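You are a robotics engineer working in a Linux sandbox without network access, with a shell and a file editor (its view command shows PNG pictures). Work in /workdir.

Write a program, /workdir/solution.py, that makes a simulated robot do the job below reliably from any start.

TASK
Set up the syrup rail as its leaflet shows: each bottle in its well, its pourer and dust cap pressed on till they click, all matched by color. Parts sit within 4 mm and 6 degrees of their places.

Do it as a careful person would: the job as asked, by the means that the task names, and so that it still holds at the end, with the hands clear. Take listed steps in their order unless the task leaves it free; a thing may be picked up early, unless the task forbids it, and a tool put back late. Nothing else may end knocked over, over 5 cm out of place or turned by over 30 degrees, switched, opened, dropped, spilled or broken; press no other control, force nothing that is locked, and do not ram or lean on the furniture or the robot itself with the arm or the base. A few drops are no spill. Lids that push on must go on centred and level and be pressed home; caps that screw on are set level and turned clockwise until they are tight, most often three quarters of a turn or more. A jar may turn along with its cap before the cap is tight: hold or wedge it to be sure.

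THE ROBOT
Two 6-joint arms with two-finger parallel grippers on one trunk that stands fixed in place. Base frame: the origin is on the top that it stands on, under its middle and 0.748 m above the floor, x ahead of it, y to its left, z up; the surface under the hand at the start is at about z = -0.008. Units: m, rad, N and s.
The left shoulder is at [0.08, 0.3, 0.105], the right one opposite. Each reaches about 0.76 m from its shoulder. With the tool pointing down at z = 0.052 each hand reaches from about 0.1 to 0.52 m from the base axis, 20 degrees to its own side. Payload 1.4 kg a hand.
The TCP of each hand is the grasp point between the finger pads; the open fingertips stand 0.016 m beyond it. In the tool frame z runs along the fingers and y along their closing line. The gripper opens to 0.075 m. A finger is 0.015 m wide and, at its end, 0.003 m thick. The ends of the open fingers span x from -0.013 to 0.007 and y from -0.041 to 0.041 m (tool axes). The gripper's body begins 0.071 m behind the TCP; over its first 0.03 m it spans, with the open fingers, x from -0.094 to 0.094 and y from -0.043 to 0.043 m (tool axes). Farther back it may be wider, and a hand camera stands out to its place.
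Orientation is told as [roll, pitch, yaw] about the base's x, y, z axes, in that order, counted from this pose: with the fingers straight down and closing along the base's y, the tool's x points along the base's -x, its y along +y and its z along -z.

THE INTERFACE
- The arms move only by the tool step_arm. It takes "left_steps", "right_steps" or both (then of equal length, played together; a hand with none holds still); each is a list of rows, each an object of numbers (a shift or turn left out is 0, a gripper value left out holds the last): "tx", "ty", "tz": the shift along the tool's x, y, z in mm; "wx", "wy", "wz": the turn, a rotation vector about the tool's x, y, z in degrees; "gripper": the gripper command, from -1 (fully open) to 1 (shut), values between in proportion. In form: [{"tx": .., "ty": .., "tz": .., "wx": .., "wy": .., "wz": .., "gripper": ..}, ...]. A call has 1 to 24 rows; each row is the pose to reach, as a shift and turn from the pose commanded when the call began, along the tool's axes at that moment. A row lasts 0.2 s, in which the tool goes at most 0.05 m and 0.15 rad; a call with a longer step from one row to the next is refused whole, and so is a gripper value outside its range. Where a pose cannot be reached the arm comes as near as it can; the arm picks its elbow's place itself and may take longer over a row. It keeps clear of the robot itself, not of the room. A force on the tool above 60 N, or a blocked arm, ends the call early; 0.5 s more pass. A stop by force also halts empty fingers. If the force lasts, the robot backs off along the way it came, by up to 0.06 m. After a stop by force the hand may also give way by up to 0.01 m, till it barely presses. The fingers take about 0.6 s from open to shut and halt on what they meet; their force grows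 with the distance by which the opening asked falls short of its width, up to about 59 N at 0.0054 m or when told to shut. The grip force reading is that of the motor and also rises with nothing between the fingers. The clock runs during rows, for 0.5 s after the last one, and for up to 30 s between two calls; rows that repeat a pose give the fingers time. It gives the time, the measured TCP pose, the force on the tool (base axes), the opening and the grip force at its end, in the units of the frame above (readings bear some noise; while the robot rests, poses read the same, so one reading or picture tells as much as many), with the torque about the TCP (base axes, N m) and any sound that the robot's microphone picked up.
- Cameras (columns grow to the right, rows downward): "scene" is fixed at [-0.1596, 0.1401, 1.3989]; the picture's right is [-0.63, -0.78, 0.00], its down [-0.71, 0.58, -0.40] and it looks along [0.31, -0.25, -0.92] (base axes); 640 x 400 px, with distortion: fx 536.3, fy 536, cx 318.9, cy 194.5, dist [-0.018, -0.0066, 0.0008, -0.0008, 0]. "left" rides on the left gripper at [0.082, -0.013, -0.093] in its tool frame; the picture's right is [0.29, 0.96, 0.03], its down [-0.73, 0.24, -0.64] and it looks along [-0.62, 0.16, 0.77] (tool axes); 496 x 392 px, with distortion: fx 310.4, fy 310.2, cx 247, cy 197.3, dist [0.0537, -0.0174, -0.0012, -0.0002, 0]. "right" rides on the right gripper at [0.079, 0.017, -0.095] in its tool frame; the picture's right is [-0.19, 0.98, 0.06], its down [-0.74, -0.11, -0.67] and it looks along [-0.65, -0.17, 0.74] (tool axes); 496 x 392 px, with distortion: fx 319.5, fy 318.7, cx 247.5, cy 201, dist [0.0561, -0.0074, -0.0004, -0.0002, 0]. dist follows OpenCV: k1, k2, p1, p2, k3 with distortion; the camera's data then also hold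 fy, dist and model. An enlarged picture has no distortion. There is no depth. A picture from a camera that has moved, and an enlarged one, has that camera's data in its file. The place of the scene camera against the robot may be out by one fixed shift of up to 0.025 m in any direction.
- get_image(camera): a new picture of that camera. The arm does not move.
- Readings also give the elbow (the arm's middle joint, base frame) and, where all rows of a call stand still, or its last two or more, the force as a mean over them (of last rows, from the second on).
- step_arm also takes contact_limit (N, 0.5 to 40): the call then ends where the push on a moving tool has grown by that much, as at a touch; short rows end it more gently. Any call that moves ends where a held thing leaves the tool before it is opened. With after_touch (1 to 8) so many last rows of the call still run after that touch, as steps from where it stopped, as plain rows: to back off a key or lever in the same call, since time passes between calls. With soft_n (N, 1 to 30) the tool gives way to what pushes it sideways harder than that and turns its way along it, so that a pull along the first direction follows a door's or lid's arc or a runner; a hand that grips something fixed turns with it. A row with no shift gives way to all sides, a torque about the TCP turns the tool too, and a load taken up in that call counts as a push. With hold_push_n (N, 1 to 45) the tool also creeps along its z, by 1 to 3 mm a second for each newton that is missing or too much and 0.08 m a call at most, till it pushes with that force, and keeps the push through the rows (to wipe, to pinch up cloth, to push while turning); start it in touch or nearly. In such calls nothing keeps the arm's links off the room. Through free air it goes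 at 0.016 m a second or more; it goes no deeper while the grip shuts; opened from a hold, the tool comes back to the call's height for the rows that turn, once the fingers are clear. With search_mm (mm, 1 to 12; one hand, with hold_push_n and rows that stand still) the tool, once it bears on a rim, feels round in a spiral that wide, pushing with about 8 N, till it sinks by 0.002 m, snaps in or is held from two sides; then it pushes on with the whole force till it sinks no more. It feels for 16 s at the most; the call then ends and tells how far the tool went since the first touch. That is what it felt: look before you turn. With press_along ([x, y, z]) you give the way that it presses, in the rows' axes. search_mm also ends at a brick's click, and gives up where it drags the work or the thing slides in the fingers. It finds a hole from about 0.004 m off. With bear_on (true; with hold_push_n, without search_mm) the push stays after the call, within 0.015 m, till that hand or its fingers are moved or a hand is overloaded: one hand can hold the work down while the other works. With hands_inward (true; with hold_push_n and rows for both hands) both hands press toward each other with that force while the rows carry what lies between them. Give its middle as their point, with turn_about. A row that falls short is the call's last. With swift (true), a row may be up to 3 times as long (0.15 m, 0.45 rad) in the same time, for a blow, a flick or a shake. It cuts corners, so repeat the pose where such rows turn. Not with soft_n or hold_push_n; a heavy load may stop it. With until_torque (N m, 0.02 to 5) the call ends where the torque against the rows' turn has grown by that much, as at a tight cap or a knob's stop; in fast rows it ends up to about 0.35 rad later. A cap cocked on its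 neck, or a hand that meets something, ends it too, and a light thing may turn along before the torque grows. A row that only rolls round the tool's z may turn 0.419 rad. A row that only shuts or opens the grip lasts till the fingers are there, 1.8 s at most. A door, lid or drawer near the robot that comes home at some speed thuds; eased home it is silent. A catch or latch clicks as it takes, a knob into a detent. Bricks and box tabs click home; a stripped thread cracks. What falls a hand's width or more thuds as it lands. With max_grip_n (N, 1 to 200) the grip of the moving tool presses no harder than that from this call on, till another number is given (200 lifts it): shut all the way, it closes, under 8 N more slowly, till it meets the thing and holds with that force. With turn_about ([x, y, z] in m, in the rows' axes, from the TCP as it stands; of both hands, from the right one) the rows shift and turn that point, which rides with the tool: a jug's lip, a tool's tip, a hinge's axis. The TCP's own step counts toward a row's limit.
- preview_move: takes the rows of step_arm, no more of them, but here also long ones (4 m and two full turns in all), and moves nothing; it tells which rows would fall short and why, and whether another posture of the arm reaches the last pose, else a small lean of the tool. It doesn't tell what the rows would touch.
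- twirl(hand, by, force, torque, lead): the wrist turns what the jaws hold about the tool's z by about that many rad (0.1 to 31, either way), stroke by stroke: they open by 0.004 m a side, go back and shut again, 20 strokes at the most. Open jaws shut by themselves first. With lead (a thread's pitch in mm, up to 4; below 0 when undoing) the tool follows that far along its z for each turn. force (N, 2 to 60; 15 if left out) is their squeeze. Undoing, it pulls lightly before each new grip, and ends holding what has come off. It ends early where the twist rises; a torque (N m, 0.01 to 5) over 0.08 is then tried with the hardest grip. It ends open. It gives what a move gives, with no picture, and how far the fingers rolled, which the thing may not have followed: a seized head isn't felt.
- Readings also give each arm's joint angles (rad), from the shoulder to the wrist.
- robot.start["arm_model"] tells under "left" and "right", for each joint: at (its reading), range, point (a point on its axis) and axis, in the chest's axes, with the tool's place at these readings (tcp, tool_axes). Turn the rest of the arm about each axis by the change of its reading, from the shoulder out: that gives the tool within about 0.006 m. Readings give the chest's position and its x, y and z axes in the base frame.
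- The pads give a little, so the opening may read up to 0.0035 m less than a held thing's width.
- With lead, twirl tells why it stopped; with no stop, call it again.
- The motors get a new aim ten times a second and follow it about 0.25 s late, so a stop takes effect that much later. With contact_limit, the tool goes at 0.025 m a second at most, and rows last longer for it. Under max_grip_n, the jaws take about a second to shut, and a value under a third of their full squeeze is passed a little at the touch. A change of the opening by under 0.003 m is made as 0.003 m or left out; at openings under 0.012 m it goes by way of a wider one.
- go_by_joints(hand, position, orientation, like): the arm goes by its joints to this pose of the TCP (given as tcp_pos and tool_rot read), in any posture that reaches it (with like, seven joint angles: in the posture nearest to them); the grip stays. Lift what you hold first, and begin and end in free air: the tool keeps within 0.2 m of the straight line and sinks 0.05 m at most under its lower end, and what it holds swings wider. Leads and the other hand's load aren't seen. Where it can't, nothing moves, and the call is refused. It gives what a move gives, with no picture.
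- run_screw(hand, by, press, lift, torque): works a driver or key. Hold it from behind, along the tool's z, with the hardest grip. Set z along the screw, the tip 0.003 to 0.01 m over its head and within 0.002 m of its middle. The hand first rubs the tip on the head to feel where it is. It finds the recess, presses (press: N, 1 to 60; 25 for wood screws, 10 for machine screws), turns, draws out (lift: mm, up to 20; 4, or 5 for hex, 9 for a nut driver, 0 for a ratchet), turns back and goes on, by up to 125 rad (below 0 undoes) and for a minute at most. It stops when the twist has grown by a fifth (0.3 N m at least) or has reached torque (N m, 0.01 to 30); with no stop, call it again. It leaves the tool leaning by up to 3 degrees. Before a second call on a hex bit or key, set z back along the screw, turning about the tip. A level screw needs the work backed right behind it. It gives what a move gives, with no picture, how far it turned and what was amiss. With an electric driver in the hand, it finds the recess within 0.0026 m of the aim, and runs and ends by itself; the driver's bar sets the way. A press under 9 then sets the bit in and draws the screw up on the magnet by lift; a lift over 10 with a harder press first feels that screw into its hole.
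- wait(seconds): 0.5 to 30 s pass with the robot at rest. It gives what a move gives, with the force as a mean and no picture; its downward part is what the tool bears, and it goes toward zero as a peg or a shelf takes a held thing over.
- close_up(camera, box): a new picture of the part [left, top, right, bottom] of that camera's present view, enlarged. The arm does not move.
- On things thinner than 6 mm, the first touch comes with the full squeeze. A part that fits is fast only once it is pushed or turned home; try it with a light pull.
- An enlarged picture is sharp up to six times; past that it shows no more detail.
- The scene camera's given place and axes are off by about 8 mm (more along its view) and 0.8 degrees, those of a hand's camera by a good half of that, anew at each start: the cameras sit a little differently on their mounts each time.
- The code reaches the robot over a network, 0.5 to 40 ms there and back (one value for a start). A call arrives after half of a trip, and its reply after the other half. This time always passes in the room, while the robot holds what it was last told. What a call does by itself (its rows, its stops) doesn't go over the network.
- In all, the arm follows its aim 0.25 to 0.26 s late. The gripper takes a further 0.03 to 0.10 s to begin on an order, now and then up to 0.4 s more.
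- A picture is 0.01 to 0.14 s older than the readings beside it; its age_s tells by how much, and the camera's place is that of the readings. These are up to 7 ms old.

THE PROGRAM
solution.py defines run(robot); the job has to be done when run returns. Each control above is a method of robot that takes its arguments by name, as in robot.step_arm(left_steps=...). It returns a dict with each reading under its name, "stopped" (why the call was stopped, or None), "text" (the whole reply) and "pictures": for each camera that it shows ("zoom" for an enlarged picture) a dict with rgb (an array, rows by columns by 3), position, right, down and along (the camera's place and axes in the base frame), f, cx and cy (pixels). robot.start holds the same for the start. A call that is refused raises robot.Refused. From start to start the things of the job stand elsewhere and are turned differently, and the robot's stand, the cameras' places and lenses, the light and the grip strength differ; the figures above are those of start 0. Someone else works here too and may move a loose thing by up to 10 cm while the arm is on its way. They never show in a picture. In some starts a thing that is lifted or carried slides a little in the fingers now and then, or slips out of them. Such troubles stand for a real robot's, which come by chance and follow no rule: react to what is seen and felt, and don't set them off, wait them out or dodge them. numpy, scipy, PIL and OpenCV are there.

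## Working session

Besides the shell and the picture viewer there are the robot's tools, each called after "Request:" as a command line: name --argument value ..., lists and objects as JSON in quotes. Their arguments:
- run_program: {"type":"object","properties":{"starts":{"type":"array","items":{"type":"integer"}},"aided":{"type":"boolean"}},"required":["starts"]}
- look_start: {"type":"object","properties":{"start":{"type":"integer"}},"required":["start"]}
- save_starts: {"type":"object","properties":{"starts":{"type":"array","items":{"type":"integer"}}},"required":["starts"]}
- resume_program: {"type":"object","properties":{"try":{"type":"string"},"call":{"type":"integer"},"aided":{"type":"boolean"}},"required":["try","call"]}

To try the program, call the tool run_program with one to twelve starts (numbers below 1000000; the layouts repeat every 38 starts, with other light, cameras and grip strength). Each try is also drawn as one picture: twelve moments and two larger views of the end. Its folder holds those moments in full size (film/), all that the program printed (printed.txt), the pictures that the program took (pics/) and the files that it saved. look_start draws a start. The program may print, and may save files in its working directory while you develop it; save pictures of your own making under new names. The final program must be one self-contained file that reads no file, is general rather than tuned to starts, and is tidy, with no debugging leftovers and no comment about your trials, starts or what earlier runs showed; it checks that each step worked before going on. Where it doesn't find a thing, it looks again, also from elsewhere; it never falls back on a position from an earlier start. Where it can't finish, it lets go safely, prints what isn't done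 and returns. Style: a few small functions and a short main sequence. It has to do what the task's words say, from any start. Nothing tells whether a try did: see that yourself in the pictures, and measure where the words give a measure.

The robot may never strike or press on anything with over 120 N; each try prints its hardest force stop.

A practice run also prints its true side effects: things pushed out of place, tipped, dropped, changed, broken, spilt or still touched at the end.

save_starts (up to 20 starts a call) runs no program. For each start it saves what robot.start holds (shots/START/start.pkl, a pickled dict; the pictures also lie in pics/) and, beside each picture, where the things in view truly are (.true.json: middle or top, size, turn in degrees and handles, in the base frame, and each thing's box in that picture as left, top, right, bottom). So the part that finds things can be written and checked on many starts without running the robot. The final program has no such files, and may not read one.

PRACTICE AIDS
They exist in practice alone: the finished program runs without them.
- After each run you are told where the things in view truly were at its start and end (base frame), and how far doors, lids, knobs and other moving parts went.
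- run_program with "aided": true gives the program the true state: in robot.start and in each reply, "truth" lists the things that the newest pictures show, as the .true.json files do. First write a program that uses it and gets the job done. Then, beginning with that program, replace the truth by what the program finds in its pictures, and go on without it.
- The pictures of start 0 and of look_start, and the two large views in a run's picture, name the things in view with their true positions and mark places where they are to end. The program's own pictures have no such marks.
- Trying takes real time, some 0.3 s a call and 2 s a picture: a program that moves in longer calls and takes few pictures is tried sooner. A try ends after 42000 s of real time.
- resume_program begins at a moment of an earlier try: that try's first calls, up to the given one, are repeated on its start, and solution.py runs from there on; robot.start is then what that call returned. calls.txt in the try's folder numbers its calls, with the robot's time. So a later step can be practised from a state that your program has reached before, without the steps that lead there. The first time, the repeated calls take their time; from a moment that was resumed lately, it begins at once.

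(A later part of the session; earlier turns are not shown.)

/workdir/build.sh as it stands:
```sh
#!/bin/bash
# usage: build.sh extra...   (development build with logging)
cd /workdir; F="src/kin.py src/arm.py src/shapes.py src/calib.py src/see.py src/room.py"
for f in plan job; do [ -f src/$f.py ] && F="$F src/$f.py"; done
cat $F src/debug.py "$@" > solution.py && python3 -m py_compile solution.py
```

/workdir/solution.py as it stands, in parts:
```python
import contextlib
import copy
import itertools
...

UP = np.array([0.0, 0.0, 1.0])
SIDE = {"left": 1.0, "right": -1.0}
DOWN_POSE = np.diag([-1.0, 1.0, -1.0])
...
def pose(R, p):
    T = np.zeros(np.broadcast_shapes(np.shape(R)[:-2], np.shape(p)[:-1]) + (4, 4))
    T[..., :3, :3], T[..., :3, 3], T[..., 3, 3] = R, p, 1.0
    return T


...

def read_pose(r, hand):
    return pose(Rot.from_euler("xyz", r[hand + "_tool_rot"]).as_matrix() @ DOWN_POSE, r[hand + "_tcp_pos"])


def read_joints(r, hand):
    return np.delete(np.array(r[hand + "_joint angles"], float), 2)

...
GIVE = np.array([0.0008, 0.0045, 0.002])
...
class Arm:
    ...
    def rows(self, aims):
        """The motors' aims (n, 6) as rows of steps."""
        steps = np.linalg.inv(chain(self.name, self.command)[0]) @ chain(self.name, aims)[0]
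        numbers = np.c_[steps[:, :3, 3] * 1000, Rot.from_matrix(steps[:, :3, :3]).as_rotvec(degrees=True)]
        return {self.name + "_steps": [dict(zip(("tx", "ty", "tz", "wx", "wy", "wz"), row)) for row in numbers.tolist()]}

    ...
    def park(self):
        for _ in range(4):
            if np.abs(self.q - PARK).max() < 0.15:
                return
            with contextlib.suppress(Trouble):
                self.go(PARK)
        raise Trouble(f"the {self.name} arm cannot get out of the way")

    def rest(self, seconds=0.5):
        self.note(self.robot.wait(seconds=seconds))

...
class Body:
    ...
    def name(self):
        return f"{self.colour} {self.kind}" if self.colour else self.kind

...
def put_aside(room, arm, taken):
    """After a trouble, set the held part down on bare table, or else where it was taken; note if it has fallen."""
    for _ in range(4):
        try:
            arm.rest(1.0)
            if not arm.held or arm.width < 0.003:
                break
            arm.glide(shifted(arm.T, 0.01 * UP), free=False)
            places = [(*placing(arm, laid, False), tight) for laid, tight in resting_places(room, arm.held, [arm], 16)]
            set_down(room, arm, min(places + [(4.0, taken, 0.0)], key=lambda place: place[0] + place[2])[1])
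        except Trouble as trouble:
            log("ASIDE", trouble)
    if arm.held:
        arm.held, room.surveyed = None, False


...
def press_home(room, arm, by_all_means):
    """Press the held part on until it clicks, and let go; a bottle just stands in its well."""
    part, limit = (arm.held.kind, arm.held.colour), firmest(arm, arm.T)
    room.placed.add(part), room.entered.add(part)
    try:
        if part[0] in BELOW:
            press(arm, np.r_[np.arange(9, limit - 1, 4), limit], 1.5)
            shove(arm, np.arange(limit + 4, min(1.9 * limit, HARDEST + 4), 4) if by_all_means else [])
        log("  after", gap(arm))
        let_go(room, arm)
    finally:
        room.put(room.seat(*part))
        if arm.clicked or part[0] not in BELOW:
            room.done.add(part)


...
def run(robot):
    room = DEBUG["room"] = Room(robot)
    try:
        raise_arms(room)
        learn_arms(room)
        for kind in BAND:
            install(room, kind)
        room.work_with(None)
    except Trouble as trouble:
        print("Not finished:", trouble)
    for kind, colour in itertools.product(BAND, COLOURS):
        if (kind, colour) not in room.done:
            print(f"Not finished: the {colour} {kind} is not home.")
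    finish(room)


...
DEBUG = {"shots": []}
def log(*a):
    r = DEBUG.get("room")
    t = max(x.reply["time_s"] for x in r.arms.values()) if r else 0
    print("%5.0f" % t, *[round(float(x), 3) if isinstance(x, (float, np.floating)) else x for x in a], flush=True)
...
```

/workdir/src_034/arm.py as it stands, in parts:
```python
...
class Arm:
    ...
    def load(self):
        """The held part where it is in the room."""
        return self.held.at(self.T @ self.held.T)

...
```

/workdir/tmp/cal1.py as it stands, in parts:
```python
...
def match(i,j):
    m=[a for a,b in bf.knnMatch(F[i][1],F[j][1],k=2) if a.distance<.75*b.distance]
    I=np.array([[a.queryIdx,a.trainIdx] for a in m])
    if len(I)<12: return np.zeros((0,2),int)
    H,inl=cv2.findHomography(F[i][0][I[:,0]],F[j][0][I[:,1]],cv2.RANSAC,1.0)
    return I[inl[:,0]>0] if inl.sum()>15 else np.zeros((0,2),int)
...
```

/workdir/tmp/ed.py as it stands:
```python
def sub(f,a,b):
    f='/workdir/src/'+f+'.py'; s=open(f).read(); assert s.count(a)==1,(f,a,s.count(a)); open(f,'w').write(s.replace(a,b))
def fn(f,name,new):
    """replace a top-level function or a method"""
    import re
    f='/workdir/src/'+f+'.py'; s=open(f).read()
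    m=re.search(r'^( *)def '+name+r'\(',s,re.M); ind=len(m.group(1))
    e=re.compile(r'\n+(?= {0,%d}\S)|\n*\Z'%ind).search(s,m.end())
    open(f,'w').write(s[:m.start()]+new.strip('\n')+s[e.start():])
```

View /workdir/runs/034_start81/film/11_1599s.png

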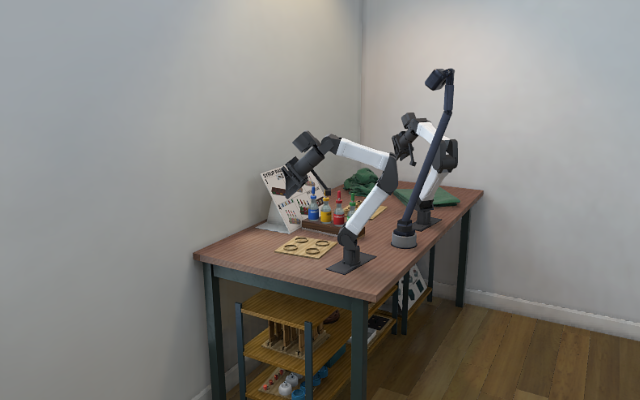

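```bash
cd /workdir && cat src/shapes.py src/calib.py
```

```text
# ---------------------------------------------------------------- shapes, and fitting them to pictures

ROOM, TINT, HOLE, BLACK, STEEL, GLASS, LIP, WOOD = range(8)
COLOURS = ("green", "red", "yellow", "blue")


def lathe(*rows, at=((0, 0),)):
    """Cone bands (x, y, z0, r0, z1, r1, material) from rows (z, radius, material up to there) in mm."""
    rows = [(z + 0.005 * i, *rest) for i, (z, *rest) in enumerate(rows)]
    return np.array([[x, y, *a[:2], *b[:2], 1000 * b[2]] for x, y in at for a, b in zip(rows, rows[1:])]) / 1000


WELLS = [(x, 0) for x in (-105, -35, 35, 105)]
RINGS = [(x, 50) for x in (-87, -29, 29, 87)]
PEGS = [(x, -50) for x in (-87, -29, 29, 87)]
PLATE = np.concatenate([np.linspace([0.12 * x, 0.1 * y, 0.008], [-0.12 * y, 0.1 * x, 0.008], 50, endpoint=False)
                        for x, y in ((1, 1), (-1, 1), (-1, -1), (1, -1))])
SHAPES = {
    "bottle": lathe((0, 0), (0, 22, GLASS), (3, 24, GLASS), (40, 24.25, GLASS), (88, 24.25, TINT), (92, 24, GLASS), (102, 21, GLASS),
                    (113, 12.5, GLASS), (135, 12.5, GLASS), (135, 9.5, GLASS), (112, 9, GLASS)),
    "pourer": lathe((0, 0), (0, 7, BLACK), (2.6, 8.5, BLACK), (19.2, 8.5, BLACK), (19.2, 13, TINT), (20.2, 14, TINT), (30.2, 14, TINT),
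                    (31.2, 13, TINT), (31.3, 5.8, TINT), (41, 5.8, STEEL), (41, 3.4, STEEL), (65, 3.2, STEEL), (66.9, 2.3, STEEL),
                    (66.9, 0, STEEL)),
    "cap": lathe((26, 0), (26, 3.6, HOLE), (0.8, 3.9, HOLE), (0, 4.7, TINT), (0, 7.17, TINT), (26.6, 7.17, TINT), (30, 6.55, TINT),
                 (31.9, 4.2, TINT), (31.9, 0, TINT)),
    "rail": lathe((45, 34), (45, 24.6, WOOD), (12, 24.6, BLACK), (12, 0, LIP), at=WELLS),
    "board": np.r_[lathe((8, 14), (28, 14, HOLE), (28, 8.8, WOOD), (8, 8.8, BLACK), (8, 0, BLACK), at=RINGS),
                   lathe((8, 3.3), (17, 3.3, HOLE), (17, 0, WOOD), at=PEGS)],
}
# The same things for keeping clear of them: middle and half sizes of cylinders and boxes, in mm.
BULK = {
    "bottle": [((0, 0, 53), (24, 53)), ((0, 0, 120), (13, 15))],
    "pourer": [((0, 0, 10), (8.6, 10)), ((0, 0, 25), (14, 6)), ((0, 0, 49), (4.5, 18))],
    "cap": [((0, 0, 16), (7.2, 16))],
    "rail": [((0, 0, 22), (145, 42, 23))],
    "board": [((0, 0, 4), (120, 100, 4))] + [((*at, 18), (14, 10)) for at in RINGS] + [((*at, 12), (3.3, 5)) for at in PEGS],
}


def tint(rgb, colour):
    """How strongly pixels show one of the four colours, from 0 to 1."""
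    r, g, b = np.moveaxis(np.asarray(rgb, np.float32), -1, 0)
    if colour == "yellow":
        return (2.4 * (np.minimum(g, 0.8 * r) - 1.3 * b) / (r + 200)).clip(0)
    main, rest, gain = {"red": (r, 1.6 * g, 1.5), "green": (g, 1.05 * np.maximum(r, b), 2.3),
                        "blue": (b, 1.1 * np.maximum(r, g), 2.2)}[colour]
    return (gain * (main - rest) / (main + 100)).clip(0)


def likeness(rgb, colour):
    """How much pixels look like each material."""
    light, dyed = np.log(rgb.max(-1) + 15) / 2, tint(rgb, colour or "red")
    pale = np.log(rgb.min(-1) + 15) - light
    cool = 0.6 * (1 + np.tanh(6 * np.log((rgb[..., 1] + 15) / (rgb[..., 0] + 15)) + 0.5)) * (1 - 4 * dyed).clip(0)
    return np.stack([0 * light, 1.5 * dyed, -light, -light, 0.3 * cool, cool, pale, 0 * light])


class Body:
    """A thing of known shape with its pose and its size factor."""

    def __init__(self, kind, colour, T, size):
        self.kind, self.colour, self.T, self.size = kind, colour, T, size

    @property
    def name(self):
        return f"{self.colour} {self.kind}" if self.colour else self.kind

    @property
    def upright(self):
        return self.T[2, 2] > 0.9

    def at(self, T):
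        return Body(self.kind, self.colour, T, self.size)

    def swollen(self):
        """A part made larger about its middle, to cover it in spite of small errors."""
        return Body(self.kind, self.colour, pose(self.T[:3, :3], self.point(-0.25 * SHAPES[self.kind][:, 4].max())), 1.5 * self.size)

    def point(self, z, x=0.0, y=0.0):
        return self.T[:3, :3] @ [x, y, z] * self.size + self.T[:3, 3]

    def span(self, low, high):
        """A few points round a part between two heights."""
        radius = max(half[0] for _, half in BULK[self.kind]) / 1000
        return np.array([self.point(z, x * radius, y * radius) for z in np.linspace(low, high, 3)
                         for x, y in ((1, 0), (0, 1), (-1, 0), (0, -1))])

    def solids(self):
        return [Solid(self.T, np.array(middle) * self.size / 1000, np.array(half) * self.size / 1000) for middle, half in BULK[self.kind]]

    def balls(self):
        """Balls (x, y, z, radius) that fill a part."""
        return np.array([[*self.point((middle[2] + z) / 1000), r * self.size / 1000] for middle, (r, half) in BULK[self.kind]
                         for z in np.linspace(-1, 1, 4) * max(half - 0.8 * r, 0)])

    def lowest(self):
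        """The point on which a part rests."""
        _, _, z, r = SHAPES[self.kind].T[:4]
        rim = self.T[:3, 3] + self.size * (z[:, None] * self.T[:3, 2] + r[:, None] * frame(UP, self.T[:3, 2], -UP)[:3, 0])
        return rim[rim[:, 2].argmin()]

    def hits(self, eye, rays):
        """Distance to the surface that each ray meets first, and its material."""
        x, y, z0, r0, z1, r1, material = SHAPES[self.kind].T
        ox, oy, oz = (eye - self.T[:3, 3]) @ self.T[:3, :3] / self.size
        dx, dy, dz = (rays @ self.T[:3, :3]).T[..., None]
        slope = (r1 - r0) / (z1 - z0)
        r = r0 + slope * (oz - z0)
        a, b = dx ** 2 + dy ** 2 - (slope * dz) ** 2, (ox - x) * dx + (oy - y) * dy - r * slope * dz
        square = b ** 2 - a * ((ox - x) ** 2 + (oy - y) ** 2 - r ** 2)
        far = (np.multiply.outer([-1, 1], np.sqrt(np.abs(square))) - b) / a
        far = np.where((square > 0) & (far > 0) & ((oz + far * dz - z0) * (oz + far * dz - z1) <= 0), far, np.inf).min(0)
        return far.min(1) * self.size, np.where(np.isfinite(far.min(1)), material[far.argmin(1)], ROOM).astype(int)

    def hides(self, eye, points):
        return self.hits(eye, unit(points - eye))[0] < np.linalg.norm(points - eye, axis=1)

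    def contour(self, eye):
        """Points on the edges that an eye sees, their normals, and the materials behind and ahead of them."""
        local_eye = (eye - self.T[:3, 3]) @ self.T[:3, :3] / self.size
        spacing = {"cap": 0.001, "pourer": 0.0014}.get(self.kind, 0.003)
        outline = PLATE if self.kind == "board" else PLATE[:0]
        points, tangents = [outline], [outline - np.roll(outline, 1, 0)]
        for x, y, z0, r0, z1, r1, material in SHAPES[self.kind]:
            turn = np.linspace(0, 2 * np.pi, int(2 * np.pi * r1 / spacing), endpoint=False)
            points.append(np.c_[x + r1 * np.cos(turn), y + r1 * np.sin(turn), z1 + 0 * turn])
            tangents.append(np.c_[-np.sin(turn), np.cos(turn), 0 * turn])
            ex, ey, ez = local_eye - [x, y, z0]
            grazing = (r0 + ez * (r1 - r0) / (z1 - z0)) / np.hypot(ex, ey)
            count = round(np.hypot(z1 - z0, r1 - r0) / spacing)
            for turn in np.arctan2(ey, ex) + np.arccos(grazing) * np.array([-1, 1]) if abs(grazing) < 1 and count else []:
                a, b = (np.array([x + r * np.cos(turn), y + r * np.sin(turn), z]) for z, r in ((z0, r0), (z1, r1)))
                points.append(a + (np.arange(count)[:, None] + 0.5) / count * (b - a))
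                tangents.append(np.tile(b - a, (count, 1)))
        points = carry(self.T, np.concatenate(points) * self.size)
        normals = unit(np.cross(points - eye, np.concatenate(tangents) @ self.T[:3, :3].T))
        sides = np.array([self.hits(eye, unit(points + step * normals - eye))[1] for step in (-4e-5, 4e-5)])
        real = (sides[0] != sides[1]) & ((self.kind != "rail") | (sides.min(0) != ROOM))
        real[:len(outline)] = True
        return points[real], normals[real], sides[:, real]


def in_sight(picture, points, others=()):
    """Which points are inside the picture and hidden neither by the camera's own hand nor by other bodies."""
    eye = picture.T[:3, 3]
    pixels = picture.pixels(points)
    seen = ((pixels > 3) & (pixels < np.array(picture.rgb.shape[1::-1]) - 4)).all(1)
    for block in [*picture.blocks, *others]:
        seen &= ~block.hides(eye, points)
    return seen


def sight_mask(picture, places):
    """The same as a mask for a fine grid of places (n, m, 3), with a margin."""
    coarse = places[2::5, 2::5]
    seen = in_sight(picture, coarse.reshape(-1, 3)).reshape(coarse.shape[:2])
    return cv2.resize(cv2.erode(seen.astype(np.uint8), np.ones((3, 3))), places.shape[1::-1])


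def profiles(body, picture, reach, others=()):
    """Contour points, their normals, steps along those, and at each step how sharp an edge is and how like the right one."""
    points, normals, sides = body.contour(picture.T[:3, 3])
    seen = in_sight(picture, points, others)
    pixel = np.linalg.norm(points - picture.T[:3, 3], axis=1).mean() / picture.f
    points, normals, sides = points[seen], normals[seen], sides[:, seen]
    step = max(reach / 10, 0.7 * pixel)
    steps = np.arange(-13, 14) * step
    along = unit(np.cross(normals, points - picture.T[:3, 3]))
    lines = points[:, None] + steps[:, None] * normals[:, None]
    rgb = np.mean([sample(picture.rgb, picture.pixels(lines + shift * step * along[:, None])) if seen.any() else lines
                   for shift in (-1.5, 0, 1.5)], 0)
    rise = lambda v: (v[:, 4:] + v[:, 3:-1] - v[:, 1:-3] - v[:, :-4]) / 2
    like, each = likeness(rgb, body.colour), np.arange(len(points))
    sharp = np.linalg.norm(rise(rgb), axis=-1)
    plain = np.isin(sides, (ROOM, STEEL, WOOD)).all(0)[:, None]
    clear = np.where(plain, sharp / 300, np.sqrt(rise(like[sides[1], each] - like[sides[0], each]).clip(0) * sharp / 200))
    return points, normals, steps[2:-2], sharp, clear


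def edges(body, picture, reach, others=()):
    """Contour points, their normals, how far along those the picture shows the edge, and how clearly (0 to 1)."""
    points, normals, steps, sharp, clear = profiles(body, picture, reach, others)
    each = np.arange(len(points))
    best = 1 + (clear * np.exp(-0.5 * (steps / reach) ** 2))[:, 1:-1].argmax(1)
    best = (best + np.argmax([sharp[each, best + k] for k in (-1, 0, 1)], 0) - 1).clip(1, 21)
    before, top, after = (sharp[each, best + k] for k in (-1, 0, 1))
    between = ((after - before) / np.maximum(4 * top - 2 * before - 2 * after, 1e-6)).clip(-1, 1)
    return points, normals, steps[best] + between * (steps[1] - steps[0]), np.tanh(clear[each, best] / 0.15) ** 2


def slide(body, pictures, reach, others=()):
    """The body shifted to where its outline as a whole meets the most edges."""
    shifts = np.array(list(itertools.product(np.linspace(-reach, reach, 21), repeat=3)))
    met = -0.06 * (shifts ** 2).sum(1) / reach ** 2
    for picture in pictures:
        _, normals, steps, _, clear = profiles(body, picture, reach, others)
        index = np.rint((shifts @ normals.T - steps[0]) / (steps[1] - steps[0])).astype(int).clip(0, len(steps) - 1)
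        met += (np.tanh(clear / 0.1) ** 2)[np.arange(len(clear)), index].sum(1) / (len(clear) + 10)
    return body.at(shifted(body.T, shifts[np.argmax(met)]))


def fit(body, pictures, reaches, spread=(0.02, 0.02, 0.02, 0.5, 0.5, 0.5, 0), others=(), play=0.0015):
    """The body moved so that its edges lie on those in the pictures, and the share of edges that then do.

    `spread` tells how well its shift, turn (own axes) and size are known. All cameras but the last may be off by `play`."""
    scale = np.r_[spread, np.full(3 * len(pictures) - 3, play), 0, 0, 0]
    x = np.zeros(len(scale))
    moved = body.at(body.T)
    for reach in reaches:
        rows, misses, weights = [], [], []
        for i, picture in enumerate(pictures):
            own = slice(7 + 3 * i, 10 + 3 * i)
            seen = moved.at(shifted(moved.T, (x * scale)[own]))
            points, normals, miss, clear = edges(seen, picture, reach, others)
            arm = points - seen.T[:3, 3]
            J = np.zeros((len(points), len(x)))
            J[:, :7] = np.c_[normals @ body.T[:3, :3], np.cross(arm, normals) @ body.T[:3, :3], (arm * normals).sum(1)]
            J[:, own] = normals
            rows.append(J * scale), misses.append(miss), weights.append(clear)
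        J, miss, clear = np.concatenate(rows), np.concatenate(misses), np.concatenate(weights)
        change = np.zeros(len(x))
        for tolerance in reach * np.array([1, 0.5, 0.3, 0.25]):
            agreement = clear / (1 + ((miss - J @ change) / tolerance) ** 2) ** 2
            weighted = J.T * agreement / (0.5 * reach) ** 2
            change = np.linalg.solve(weighted @ J + np.eye(len(x)), weighted @ miss - x)
        x += change
        moved = Body(body.kind, body.colour, body.T @ twist((x * scale)[:6]), body.size * (1 + x[6] * scale[6]))
    moved.shifts = (x * scale)[7:].reshape(-1, 3)
    return moved, agreement.sum() / (len(agreement) + 10)


def locate(body, pictures, reach, turn=(0, 0, 0), others=()):
    """The better `fit`: from where the body is, or after a search up to `reach` away."""
    return max((fit(guess, pictures, np.geomspace(0.22 * reach, 0.001, 4), [reach / 3] * 3 + [*turn, 0], others)
                for guess in (body, slide(body, pictures, reach, others))), key=lambda match: match[1])


# ---------------------------------------------------------------- calibration on the leaflet's print

def print_features(picture, sheet):
    """SIFT features of the picture as seen square to the sheet: their pixels, descriptors and places on it."""
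    u, v = np.meshgrid(np.arange(-0.36, 0.36, 0.0009), np.arange(-0.25, 0.25, 0.0009))
    places = (sheet[:3, 3] + u[..., None] * sheet[:3, 0] + v[..., None] * sheet[:3, 1]).astype(np.float32)
    grey = sample(cv2.cvtColor(picture.rgb, cv2.COLOR_RGB2GRAY), picture.pixels(places))
    points, descriptors = cv2.SIFT_create(900, contrastThreshold=0.025).detectAndCompute(grey, sight_mask(picture, places))
    if len(points) < 30:
        return None
    places = sample(places, np.array([[p.pt for p in points]]))[0]
    return picture.pixels(places), descriptors, places


def common_points(a, b):
    """Pixels of the same spots of one plane in two sets of features, (n, 2, 2)."""
    likeness = unit(a[1]).astype(np.float32) @ unit(b[1]).astype(np.float32).T
    best = likeness.argmax(1)
    second, first = np.partition(likeness, -2, axis=1)[:, -2:].T
    clear = (1 - first < 0.6 * (1 - second)) & (likeness.argmax(0)[best] == np.arange(len(best)))
    pairs = np.stack([a[0][clear], b[0][best[clear]]], 1)
    if len(pairs) < 25:
        return pairs[:0]
    return pairs[cv2.findHomography(pairs[:, 0], pairs[:, 1], cv2.RANSAC, 0.8)[1].ravel() > 0]


def match_prints(pictures, sheet):
    """Picture numbers (n, 2) and viewing rays in camera axes (n, 2, 3) of spots seen twice."""
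    features = [print_features(p, sheet) for p in pictures]
    numbers, rays = [], []
    links = np.zeros(len(pictures))
    for i, j in RANDOM.permutation(list(itertools.combinations(range(len(pictures)), 2))):
        if features[i] and features[j] and min(links[i], links[j]) < 7:
            pairs = RANDOM.permutation(common_points(features[i], features[j]))[:30]
            if len(pairs) >= 22:
                links[[i, j]] += 1
                numbers += [(i, j)] * len(pairs)
                rays += list(np.stack([pictures[k].rays(pairs[:, n]) @ pictures[k].T[:3, :3] for n, k in enumerate((i, j))], 1))
    return np.array(numbers), np.array(rays), links > 1


def fingertips(pictures, mount):
    """Viewing rays (camera axes) of the two open fingertips: the ends of what stays dark in all pictures."""
    lightest = np.sort([cv2.cvtColor(p.rgb, cv2.COLOR_RGB2GRAY) for p in pictures], 0)[-5:-1].mean(0).astype(np.float32)
    T = pictures[0].T @ np.linalg.inv(mount)
    steps = np.arange(-60, 61) * 0.0002
    rays = []
    for side in (-1, 1):
        tip = TIP * [1, side, 1]
        across = frame(tip, tip - mount[:3, 3], UP)
        points = tip - steps[:, None, None] * across[:3, 0] + steps[:, None] * across[:3, 1]
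        patch = sample(lightest, pictures[0].pixels(carry(T, points)))
        dark = patch < (np.percentile(patch[-20:], 8) + np.median(patch[:40])) / 2
        labels = cv2.connectedComponents(dark.astype(np.uint8))[1]
        finger = labels == 1 + np.argmax(np.bincount(labels[-1], minlength=2)[1:])
        row = np.argmax(finger.sum(1) >= 6)
        column = np.average(np.arange(len(steps)), weights=finger[row:row + 6].sum(0) + 1e-9)
        end = tip - steps[row] * across[:3, 0] + np.interp(column, np.arange(len(steps)), steps) * across[:3, 1]
        rays.append(unit(end - mount[:3, 3]) @ mount[:3, :3])
    return np.array(rays)


TIP = np.array([0.0046, 0.0391, 0.016])
ARM_SPREAD = np.r_[0.02, 0.02, 0.02, 0.07, 0.07, 0.07, [0.003] * 3, [0.006] * 3, 0.4 * GIVE]


def calibrate(pictures, sheet, arms):
    """Fit each arm's joint errors and camera mount so that all pictures agree on the sheet's print; gives the printed spots."""
    numbers, rays, linked = match_prints(pictures, sheet)
    own = {name: [i for i, p in enumerate(pictures) if p.hand == name] for name in arms}
    if min(linked[i].sum() for i in own.values()) < 9:
        raise Trouble("the leaflet was seen too seldom")
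    tips = {name: fingertips([pictures[i] for i in own[name]], arms[name].told_mount) for name in arms}
    readings = {name: np.array([[pictures[i].reading, pictures[i].command] for i in own[name]]).swapaxes(0, 1) for name in arms}
    spread = np.r_[ARM_SPREAD, ARM_SPREAD, 0.1, 0.3, 0.3, np.full(6 * len(pictures), 0.0015)]

    def spots(x):
        cameras = np.zeros((len(pictures), 4, 4))
        tip_miss = []
        for (name, arm), y in zip(arms.items(), x[:30].reshape(2, 15)):
            arm.zero_error, arm.mount, arm.give = y[:6], arm.told_mount @ twist(y[6:12]), GIVE + y[12:]
            q = readings[name][0] + arm.error(*readings[name]) + x[33:].reshape(-1, 6)[own[name]]
            cameras[own[name]] = chain(name, q)[0] @ arm.mount
            tip_miss.append(np.cross(carry(np.linalg.inv(arm.mount), TIP * [[1, -1, 1], [1, 1, 1]]), tips[name]))
        plane = sheet @ twist([0, 0, *x[30:33], 0])
        local = (np.linalg.inv(plane) @ cameras)[numbers]
        way = np.einsum("nkij,nkj->nki", local[..., :3, :3], rays)
        far = -local[..., 2, 3:] / way[..., 2:]
        on_plane = local[..., :3, 3] + far * way
        gain = np.abs(way[..., 2:] / far).min(1) / 0.0008
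        return (on_plane[:, 0] - on_plane[:, 1])[:, :2] * gain, np.ravel(tip_miss) / 0.0005, carry(plane, on_plane.mean(1))

    def misfit(x):
        return np.concatenate([np.ravel(part) for part in spots(x * spread)[:2]])

    x = np.zeros(len(spread))
    for count, tolerance in [(33, t) for t in (300, 100, 30, 10, 10, 5, 5)] + [(len(x), t) for t in (5, 2)]:
        miss = misfit(x)
        J = np.array([misfit(x + step) - miss for step in 1e-3 * np.eye(len(x))[:count]]).T * 1e3
        change = np.zeros(count)
        for _ in range(3):
            weighted = J.T / (1 + ((miss + J @ change) / tolerance) ** 2)
            change = -np.linalg.solve(weighted @ J + np.eye(count), weighted @ miss + x[:count])
        x[:count] += change
    miss, _, printed = spots(x * spread)
    log("calibrated", np.median(np.abs(miss)), linked.sum(), len(pictures), [a.zero_error * 1000 for a in arms.values()])
    if np.median(np.abs(miss)) > 2:
        raise Trouble("the pictures of the leaflet do not agree")
    return printed[np.abs(miss).max(1) < 3]
```

```bash
cd /workdir && cat src/see.py
```

```text
# ---------------------------------------------------------------- recognising the parts

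# Height of the middle of the coloured band, its radius, and the part's length.
BAND = {"bottle": (0.064, 0.024, 0.135), "pourer": (0.0252, 0.014, 0.067), "cap": (0.0155, 0.0072, 0.032)}
PATCH = {"bottle": 0.0023, "pourer": 0.00042, "cap": 0.00042}
CUES = {"bottle": {TINT: 0.7, GLASS: 0.3}, "pourer": {TINT: 0.4, BLACK: 0.3, STEEL: 0.4}, "cap": {TINT: 0.7, HOLE: 0.3}}


def blobs(picture, colour):
    """Viewing ray and solid angle of each patch of a colour."""
    strength = cv2.GaussianBlur(tint(picture.rgb, colour), (0, 0), 1)
    contrast = cv2.morphologyEx(strength, cv2.MORPH_GRADIENT, np.ones((5, 5)))
    found = np.zeros((0, 3))
    for level in np.arange(0.2, 0.6, 0.05):
        mask = cv2.morphologyEx((strength > level).astype(np.uint8), cv2.MORPH_OPEN, np.ones((3, 3)))
        count, labels, stats, middles = cv2.connectedComponentsWithStats(mask)
        rim = mask > cv2.erode(mask, np.ones((3, 3)))
        crisp = np.bincount(labels[rim], np.minimum(contrast[rim], 0.2) - 0.1, count) > 0
        found = np.r_[found, np.c_[middles, stats[:, 4]][crisp]]
    rays = picture.rays(found[:, :2])
    return rays, found[:, 2] * (rays @ picture.T[:3, 2]) ** 3 / picture.f ** 2


def resemblance(body, picture, middle):
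    """How well the body's materials match those in the picture around a place."""
    eye = picture.T[:3, 3]
    grid = np.linspace(-0.65, 0.65, 26) * BAND[body.kind][2]
    points = carry(frame(middle, middle - eye), np.array([[x, y, 0] for x in grid for y in grid]))
    points = points[in_sight(picture, points)]
    if len(points) < 50:
        return 0.0
    like = likeness(sample(picture.rgb, picture.pixels(points[None])).astype(float), body.colour)[:, 0]
    found = body.hits(eye, unit(points - eye))[1]
    match = lambda mask, value: unit(mask - mask.mean()) @ unit(value - value.mean()) if mask.any() else 0.0
    beside = {cue: np.isin(found, (ROOM, cue)) for cue in CUES[body.kind]}
    return sum(weight * match(found[beside[cue]] == cue, like[cue, beside[cue]]) for cue, weight in CUES[body.kind].items())


def recognise(kind, colour, size, near, pictures):
    """The pose of a part whose coloured band is near a place, standing or lying, and how well it fits."""
    height, radius, length = BAND[kind]
    eyes, across = [near], [0.02 * np.eye(3)]
    for picture in pictures:
        eye = picture.T[:3, 3]
        rays, spans = blobs(picture, colour)
        if len(rays):
            ray = rays[np.argmin(np.abs(np.log(spans * np.sum((near - eye) ** 2) / PATCH[kind]))
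                                 + np.log(np.sum(np.cross(rays, near - eye) ** 2, 1) + 0.3 * PATCH[kind]))]
            eyes.append(eye), across.append(np.eye(3) - np.outer(ray, ray))

    def guess(axis):
        bulge = 0.8 * radius * (kind == "bottle") * unit(np.cross(axis, np.cross(eyes - near, axis)))
        place = np.linalg.solve(sum(across), np.einsum("nij,nj->i", across, eyes - bulge))
        return Body(kind, colour, frame(place - height * size * axis, axis), size)

    turns = np.arange(16) * np.pi / 8
    guesses = [guess(axis) for axis in unit(np.r_[[UP], np.c_[np.cos(turns), np.sin(turns), 0 * turns + 0.1 * (kind == "pourer")]])]
    middle = guesses[0].point(height)
    guesses[1:] = sorted(guesses[1:], key=lambda body: -sum(resemblance(body, p, middle) for p in pictures))
    reaches = np.sqrt(radius / 0.014) * np.array([0.005, 0.004, 0.003, 0.002, 0.0012, 0.0012])

    def refined(body):
        body, score = fit(body, pictures, reaches)
        stable = kind == "cap" or body.T[2, 2] > -0.8
        return body, stable * score * np.mean([resemblance(body, p, middle) for p in pictures])

    best = max((refined(body) for body in guesses[:4]), key=lambda found: found[1])
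    flipped = refined(best[0].at(best[0].T @ twist([0, 0, 2 * height * size, np.pi, 0, 0])))
    DEBUG['flip']=(best[1],flipped[1])
    return max(best, flipped, key=lambda found: found[1])


def sightings(pictures, colour, table, known):
    """Places on the table where the pictures agree on a patch of a colour, with its area, those pictures and how far they agree."""
    eyes, rays, spans, owner = [], [], [], []
    for i, picture in enumerate(pictures):
        eye = picture.T[:3, 3]
        ray, span = blobs(picture, colour)
        far = (table + 0.02 - eye[2]) / np.minimum(ray[:, 2], -0.01)
        good = (far < 0.9) & (np.abs(np.log(span * far ** 2 / 0.0007)) < 2.3) & in_sight(picture, eye + far[:, None] * ray, known)
        eyes += [eye] * good.sum()
        owner += [i] * good.sum()
        rays += list(ray[good])
        spans += list(span[good])
    if not rays:
        return []
    eyes, rays, spans, owner = map(np.array, (eyes, rays, spans, owner))
    places = np.concatenate([eyes + (table + z - eyes[:, 2:]) / rays[:, 2:] * rays for z in (0.014, 0.005, 0.024, 0.035, 0.05, 0.062, 0.075)])
    ways = places[:, None] - eyes
    areas = spans * (ways ** 2).sum(-1)
    near = np.exp(-(np.cross(ways, rays) ** 2).sum(-1) / (0.007 ** 2 + 0.15 * areas))
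    visible = np.array([in_sight(picture, places, known) for picture in pictures]).T
    found = []
    for _ in range(8):
        votes = np.array([(near * (owner == i)).max(1) for i in range(len(pictures))]).T
        best = np.argmax((votes - 0.3 * visible).sum(1))
        witnesses = [p for p, vote in zip(pictures, votes[best]) if vote > 0.2]
        if not witnesses:
            break
        witnesses.sort(key=lambda p: -np.linalg.norm((p.T[:3, 3] - places[best]) * [1.5, 1.5, 1]))
        used = near[best] > 0.15
        agreement = votes[best].sum() / (1 + np.maximum(votes[best], visible[best]).sum())
        found.append((places[best], np.percentile(areas[best, used], 80), witnesses[-3:], agreement))
        near[:, used] = 0
    return found


def find_parts(pictures, kinds, colour, table, size, known=()):
    """The best match for each of some kinds of part of one colour, no two in the same place and none on a known part."""
    known = [part.swollen() for part in known]
    matches = []
    for place, area, witnesses, agreement in sightings(pictures, colour, table, known):
        for kind in (kind for kind in kinds if 0.15 < area / PATCH[kind] < 2.5):
            body, score = recognise(kind, colour, size, place, witnesses)
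            score *= max(in_sight(picture, body.span(0, BAND[kind][2])).mean() for picture in witnesses)
            score *= np.exp(-((body.lowest()[2] - table - 0.006) / 0.03) ** 2)
            body.score = score * agreement
            if score > 0.05:
                matches.append((score * agreement, body, place))
    parts, taken = {}, []
    for _, body, place in sorted(matches, key=lambda match: -match[0]):
        if body.kind not in parts and all(np.linalg.norm(place - other) > 0.017 for other in taken):
            parts[body.kind] = body
            taken.append(place)
    DEBUG.setdefault("m", []).extend(matches)
    return list(parts.values())


# ---------------------------------------------------------------- recognising the rail and the board

CELL = 0.002
GROUND = np.stack(np.meshgrid(np.arange(-0.08, 0.76, CELL), np.arange(-0.88, 0.8, CELL), [0.0]), -1)[:, :, 0]


def from_above(picture, z):
    """The picture laid out on a level plane, and a mask of where it shows that plane."""
    seen = sight_mask(picture, GROUND + z * UP) * (unit(picture.T[:3, 3] - z * UP - GROUND)[..., 2] > 0.45)
    return sample(picture.rgb, picture.pixels(GROUND + z * UP)).astype(np.float32), seen


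def find_row(kind, pictures, table, size):
    """The rail or the pourer board, by its row of four round openings, and how well it fits."""
    holes, radius, top = {"rail": (WELLS, 0.0246, 0.045), "board": (RINGS, 0.0088, 0.028)}[kind]
    around = np.add.outer(1j * np.arange(-18, 19), np.arange(-18, 19)) * CELL
    ring = np.exp(-((np.abs(around) - radius * size) / 0.003) ** 2 + 2j * np.angle(around))
    total, count = 0.0, 0.7
    for picture in pictures:
        rgb, seen = from_above(picture, table + top * size)
        light = np.log(rgb.sum(-1) + 40)
        slope = cv2.Sobel(light, -1, 1, 0) + 1j * cv2.Sobel(light, -1, 0, 1)
        field = seen * slope ** 2 / (np.abs(slope) ** 2 + 0.3)
        roundness = cv2.filter2D(field.real, -1, ring.real) + cv2.filter2D(field.imag, -1, ring.imag)
        total, count = total + cv2.dilate(roundness, np.ones((7, 7))) * seen, count + seen
    votes = cv2.GaussianBlur(total / count, (0, 0), 2)
    peaks = np.argwhere(votes == cv2.dilate(votes, np.ones((15, 15))))
    peaks = peaks[np.argsort(-votes[tuple(peaks.T)])[:30]]
    pitch = (holes[1][0] - holes[0][0]) * size / 1000
    rows = np.array([a + np.outer(np.arange(4) - i, b - a) / (j - i) for a, b in itertools.combinations(peaks, 2)
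                     for i, j in itertools.combinations(range(4), 2) if abs(np.linalg.norm(b - a) * CELL / (j - i) / pitch - 1) < 0.13])
    if not len(rows):
        return None, 0.0
    found = []
    best = sample(GROUND, rows[np.argsort(-np.sqrt(sample(votes, rows[..., ::-1]).clip(0)).sum(1))[:3], ::3, ::-1])
    for ends in np.r_[best, best[:, ::-1]]:
        T = frame(ends.mean(0) + table * UP, UP, ends[1] - ends[0]) @ twist([0, -holes[0][1] * size / 1000, 0, 0, 0, 0])
        views = sorted(pictures, key=lambda p: in_sight(p, np.linspace(*ends, 8) + (table + top) * UP).sum()
                       / np.linalg.norm(p.T[:3, 3] - ends.mean(0)))[-4:]
        found.append(fit(Body(kind, None, T, size), views, (0.012, 0.01, 0.008, 0.005, 0.003, 0.003),
                         (0.02, 0.02, 0.02, 0.005, 0.005, 0.2, 0.05 * (kind == "rail")), play=0.003))
    return max(found, key=lambda match: match[1])


def label_patch(rail, well, side):
    """Points (1, n, 3) on the rail's flank where the label of a well would be."""
    x, z = np.meshgrid(WELLS[well][0] + np.arange(-24, 25, 3), np.arange(20, 38, 3))
    return carry(rail.T, np.c_[x.ravel(), np.full(x.size, 42 * side), z.ravel()] * rail.size / 1000)[None]


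def read_labels(rail, pictures):
    """The colours of the wells in their order along the rail, or None if its labels were not seen well."""
    votes = np.zeros((2, 4, 4))
    for picture, side, well in itertools.product(pictures, (0, 1), range(4)):
        patch = label_patch(rail, well, 2 * side - 1)
        if unit(picture.T[:3, 3] - patch[0, 0]) @ rail.T[:3, 1] * (2 * side - 1) > 0.15 and in_sight(picture, patch[0]).all():
            on, above = (sample(picture.rgb, picture.pixels(patch + lift * UP)) for lift in (0, 0.04))
            seen = [np.percentile(tint(on, colour), 60) - np.percentile(tint(above, colour), 60) for colour in COLOURS]
            votes[side, well] = np.maximum(votes[side, well], np.clip(seen, 0, 0.3))
    ranking = sorted((votes[:, range(4), order].sum(1).max(), order) for order in itertools.permutations(range(4)))
    log("labels", ranking[-2:])
    return [COLOURS[i] for i in ranking[-1][1]] if ranking[-1][0] > max(0.55, ranking[-2][0] + 0.12) else None


def find_heaps(pictures, table, things):
    """Solids over the large patches of cloth on the table."""
    views = [from_above(picture, table + 0.02) for picture in pictures]
    share = sum((tint(rgb, "green") > 0.05) * seen for rgb, seen in views) / (sum(seen for _, seen in views) + 0.1)
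    for thing in things:
        share[np.linalg.norm(GROUND[..., :2] - thing.point(0.05)[:2], axis=-1) < 0.07] = 0
    mask = cv2.morphologyEx((cv2.blur(share, (9, 9)) > 0.7).astype(np.uint8), cv2.MORPH_OPEN, np.ones((29, 29)))
    heaps = []
    for outline in cv2.findContours(mask, cv2.RETR_EXTERNAL, cv2.CHAIN_APPROX_SIMPLE)[0]:
        columns, rows = cv2.approxPolyDP(cv2.convexHull(outline), 4, True)[:, 0].T
        foot = GROUND[rows, columns] + table * UP
        heaps.append(Hull(np.r_[foot, foot + 0.05 * UP, 0.7 * foot + 0.3 * foot.mean(0) + 0.15 * UP]))
    return heaps


def clutter(pictures, table):
    """For each cell of the ground, its distance from anything but bare table."""
    views = [from_above(picture, table) for picture in pictures]
    odd = 0.0
    for rgb, seen in views:
        shade = cv2.GaussianBlur(np.log(rgb + 25), (0, 0), 1)
        edge = np.linalg.norm(cv2.morphologyEx(shade, cv2.MORPH_GRADIENT, np.ones((3, 3))), axis=-1)
        odd = odd + cv2.dilate(((edge > 0.22) * seen).astype(np.uint8), np.ones((5, 5)))
    count = sum(seen for _, seen in views)
    _, labels, stats, _ = cv2.connectedComponentsWithStats((odd < 0.4 * count).astype(np.uint8))
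    return cv2.distanceTransform((labels > 0).astype(np.uint8), cv2.DIST_L2, 3) * CELL
```

```bash
cd /workdir && cat > tmp/e35.py <<'EOF'
import sys; sys.path.insert(0,'tmp')
from ed import *
sub('kin','import contextlib\n','''"""Sets up the syrup rail: the bottles go into their wells, then the pourers and then the dust caps are pressed on.

The arms are first calibrated on the leaflet's print, and the table is looked over with the hands' cameras. Each part is
found by fitting its shape to pictures, is set down once more if it lies badly, and is guided into its seat by sight and
touch. A pourer or cap counts as home only when its click has been heard.
"""
import contextlib
''')
sub('kin','UP = np.array([0.0, 0.0, 1.0])\n','\n# ---------------------------------------------------------------- the arms\' geometry\n\nUP = np.array([0.0, 0.0, 1.0])\n')
sub('kin','''def read_pose(r, hand):
    return pose(Rot.from_euler("xyz", r[hand + "_tool_rot"]).as_matrix() @ DOWN_POSE, r[hand + "_tcp_pos"])


def read_joints(r, hand):
    return np.delete(np.array(r[hand + "_joint angles"], float), 2)''','''def read_joints(reply, hand):
    return np.delete(np.array(reply[hand + "_joint angles"], float), 2)''')
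sub('shapes','            rows.append(J * scale), misses.append(miss), weights.append(clear)\n','            rows.append(J * scale)\n            misses.append(miss)\n            weights.append(clear)\n')
sub('shapes','    moved.shifts = (x * scale)[7:].reshape(-1, 3)\n','')
sub('see','            eyes.append(eye), across.append(np.eye(3) - np.outer(ray, ray))\n','            eyes.append(eye)\n            across.append(np.eye(3) - np.outer(ray, ray))\n')
sub('see',"    DEBUG['flip']=(best[1],flipped[1])\n",'')
sub('see','    DEBUG.setdefault("m", []).extend(matches)\n','')
sub('job','    room.placed.add(part), room.entered.add(part)\n','    room.placed.add(part)\n    room.entered.add(part)\n')
sub('job','''        try:
            arm.rest(1.0)''','''        with contextlib.suppress(Trouble):
            arm.rest(1.0)''')
sub('job','''        except Trouble as trouble:
            log("ASIDE", trouble)
''','')
sub('job','''    except Trouble as trouble:
        print("Not finished:", trouble)''','''    except (Trouble, robot.Refused) as trouble:
        print("Not finished:", trouble)''')
sub('calib','''TIP = np.array([0.0046, 0.0391, 0.016])
ARM_SPREAD = np.r_[0.02, 0.02, 0.02, 0.07, 0.07, 0.07, [0.003] * 3, [0.006] * 3, 0.4 * GIVE]


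''','')
sub('calib','''def print_features(picture, sheet):''','''# The end of an open finger (tool axes), and how well an arm's zero errors, its camera's mount and its give are known beforehand.
TIP = np.array([0.0046, 0.0391, 0.016])
ARM_SPREAD = np.r_[0.02, 0.02, 0.02, 0.07, 0.07, 0.07, [0.003] * 3, [0.006] * 3, 0.4 * GIVE]


def print_features(picture, sheet):''')
EOF
python tmp/e35.py
cat > final.py <<'EOF'
"""Dev only: builds the tidy solution.py from src/ (drops the logging lines)."""
import re, ast, builtins, symtable
text = "".join(open(f"src/{n}.py").read() for n in "kin arm shapes calib see room plan job".split())
text = text.replace('room = DEBUG["room"] = Room', 'room = Room')
drop = re.compile(r"\s*(log\(|show\(|log_move\(|finish\(room\)|DEBUG|if off > 0.002: log|body\.score = )")
text = "".join(l for l in text.splitlines(True) if not drop.match(l))
assert "DEBUG" not in text and not re.search(r"(?<![\w.])(log|show|gap|open)\(", text)
tree = ast.parse(text)
top = symtable.symtable(text, "s", "exec")
defined = {s.get_name() for s in top.get_symbols() if s.is_assigned() or s.is_imported()} | set(dir(builtins))
def walk(t):
    for s in t.get_symbols():
        if s.is_global() and s.is_referenced() and s.get_name() not in defined: print("undefined", t.get_name(), s.get_name())
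    for c in t.get_children(): walk(c)
walk(top)
loads = [n.id for n in ast.walk(tree) if isinstance(n, ast.Name) and isinstance(n.ctx, ast.Load)] + [n.attr for n in ast.walk(tree) if isinstance(n, ast.Attribute) and isinstance(n.ctx, ast.Load)]
for n in ast.walk(tree):
    if isinstance(n, (ast.FunctionDef, ast.ClassDef)) and n.name not in loads and not n.name.startswith("__") and n.name != "run": print("unused", n.name)
    if isinstance(n, ast.Attribute) and isinstance(n.ctx, ast.Store) and n.attr not in loads: print("unused attr", n.attr)
    if isinstance(n, ast.FunctionDef):
        ld = {m.id for m in ast.walk(n) if isinstance(m, ast.Name) and isinstance(m.ctx, ast.Load)}
        st = {m.id for m in ast.walk(n) if isinstance(m, ast.Name) and isinstance(m.ctx, ast.Store)} | {a.arg for a in n.args.args}
        for v in st - ld - {"_", "self"}: print("unused local", n.name, v)
for v in defined - set(dir(builtins)) - set(loads) - {"run"}: print("unused global", v)
open("solution.py", "w").write(text)
print(len(text.splitlines()), "lines; longest", max(map(len, text.splitlines())))
EOF
python final.py; grep -n "#" solution.py | grep -v -- "-----"
```

```text
unused local recognise length
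unused local clutter stats
unused local contour material
1913 lines; longest 150
177:# A finger's sections: z, least x, greatest x and thickness (tool axes).
571:# The same things for keeping clear of them: middle and half sizes of cylinders and boxes, in mm.
782:# The end of an open finger (tool axes), and how well an arm's zero errors, its camera's mount and its give are known beforehand.
893:# Height of the middle of the coloured band, its radius, and the part's length.
1111:# Height above the rail's foot of each part's lower end when it is home, and of the opening that it enters.
1123:        # Parts, as (kind, colour), that were let go in their seats, that are taken to be there now, and that are home.
1341:# Where the pads take a part: height on it, its width there, depth of its axis behind the fingertips, how bad that is,
1342:# whether it will do for seating the part, the room beside each open finger, and the angle by which closing turns the part.
1354:# A ring of the board is as wide as the collar of the pourer in it, so the fingertips keep above this height.
1356:# Angles between the fingers and the part's way down; above 0 the hand's camera is on the part's lower side.
1390:        # No other loose part may come between the fingers.
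1444:        # A pourer rests most firmly on both its plug and its collar.
1595:        # What held the tool back was not the joints' friction.
1650:        # A finger may have landed on something beside the part.
1661:    # Fingers that were held back by the table and yet caught the part have it nearer than it looked.
1716:# Shifts in mm, away from the camera and across its view, at which an opening is felt for.
1717:# A cap gets only the small ones, since it could pass beside the spout.
```

```bash
cd /workdir && cat > tmp/leaf.py <<'EOF'
import glob, json, cv2, numpy as np, os, sys
tiles=[]
for d in sorted(glob.glob('runs/034_*'))[:6]:
    best=None
    for f in sorted(glob.glob(d+'/pics/*_zoom.png'), key=lambda f:int(os.path.basename(f).split('_')[0]))[:32]:
        im=cv2.imread(f); j=json.load(open(f[:-4]+'.json'))
        if j['down'][2]>-0.5: continue
        n=len(cv2.SIFT_create(contrastThreshold=0.08).detect(im))
        if best is None or n>best[0]: best=(n,im)
    tiles.append(cv2.resize(best[1],(620,490)))
cv2.imwrite('tmp/a.png',np.vstack([np.hstack(tiles[:3]),np.hstack(tiles[3:])]))
EOF
python tmp/leaf.py
```

```text
Traceback (most recent call last):
  File "/workdir/tmp/leaf.py", line 10, in <module>
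    tiles.append(cv2.resize(best[1],(620,490)))
                            ~~~~^^^
TypeError: 'NoneType' object is not subscriptable
```

```bash
cd /workdir && ls runs/034_start106/pics | sort -n | head -8; python - <<'EOF'
import glob,json,os
fs=sorted(glob.glob('/workdir/runs/034_start106/pics/*_zoom.json'), key=lambda f:int(os.path.basename(f).split('_')[0]))
print(len(fs), fs[0], json.load(open(fs[0])))
EOF
sed -i "s/        if j\['down'\]\[2\]>-0.5: continue/        if j['down'][2]>0: im=im[::-1,::-1].copy()/" tmp/leaf.py && python tmp/leaf.py
```

```text
000_left.json
000_left.png
000_right.json
000_right.png
000_scene.json
000_scene.png
011_zoom.json
011_zoom.png
247 /workdir/runs/034_start106/pics/011_zoom.json {'position': [0.2801, 0.1166, 0.2803], 'right': [0.0526, 0.9838, -0.1717], 'down': [0.1466, 0.1625, 0.9757], 'along': [0.9878, -0.0765, -0.1357], 'f': 307.9, 'cx': 240.2, 'cy': 183.2, 'age_s': 0.082}
```

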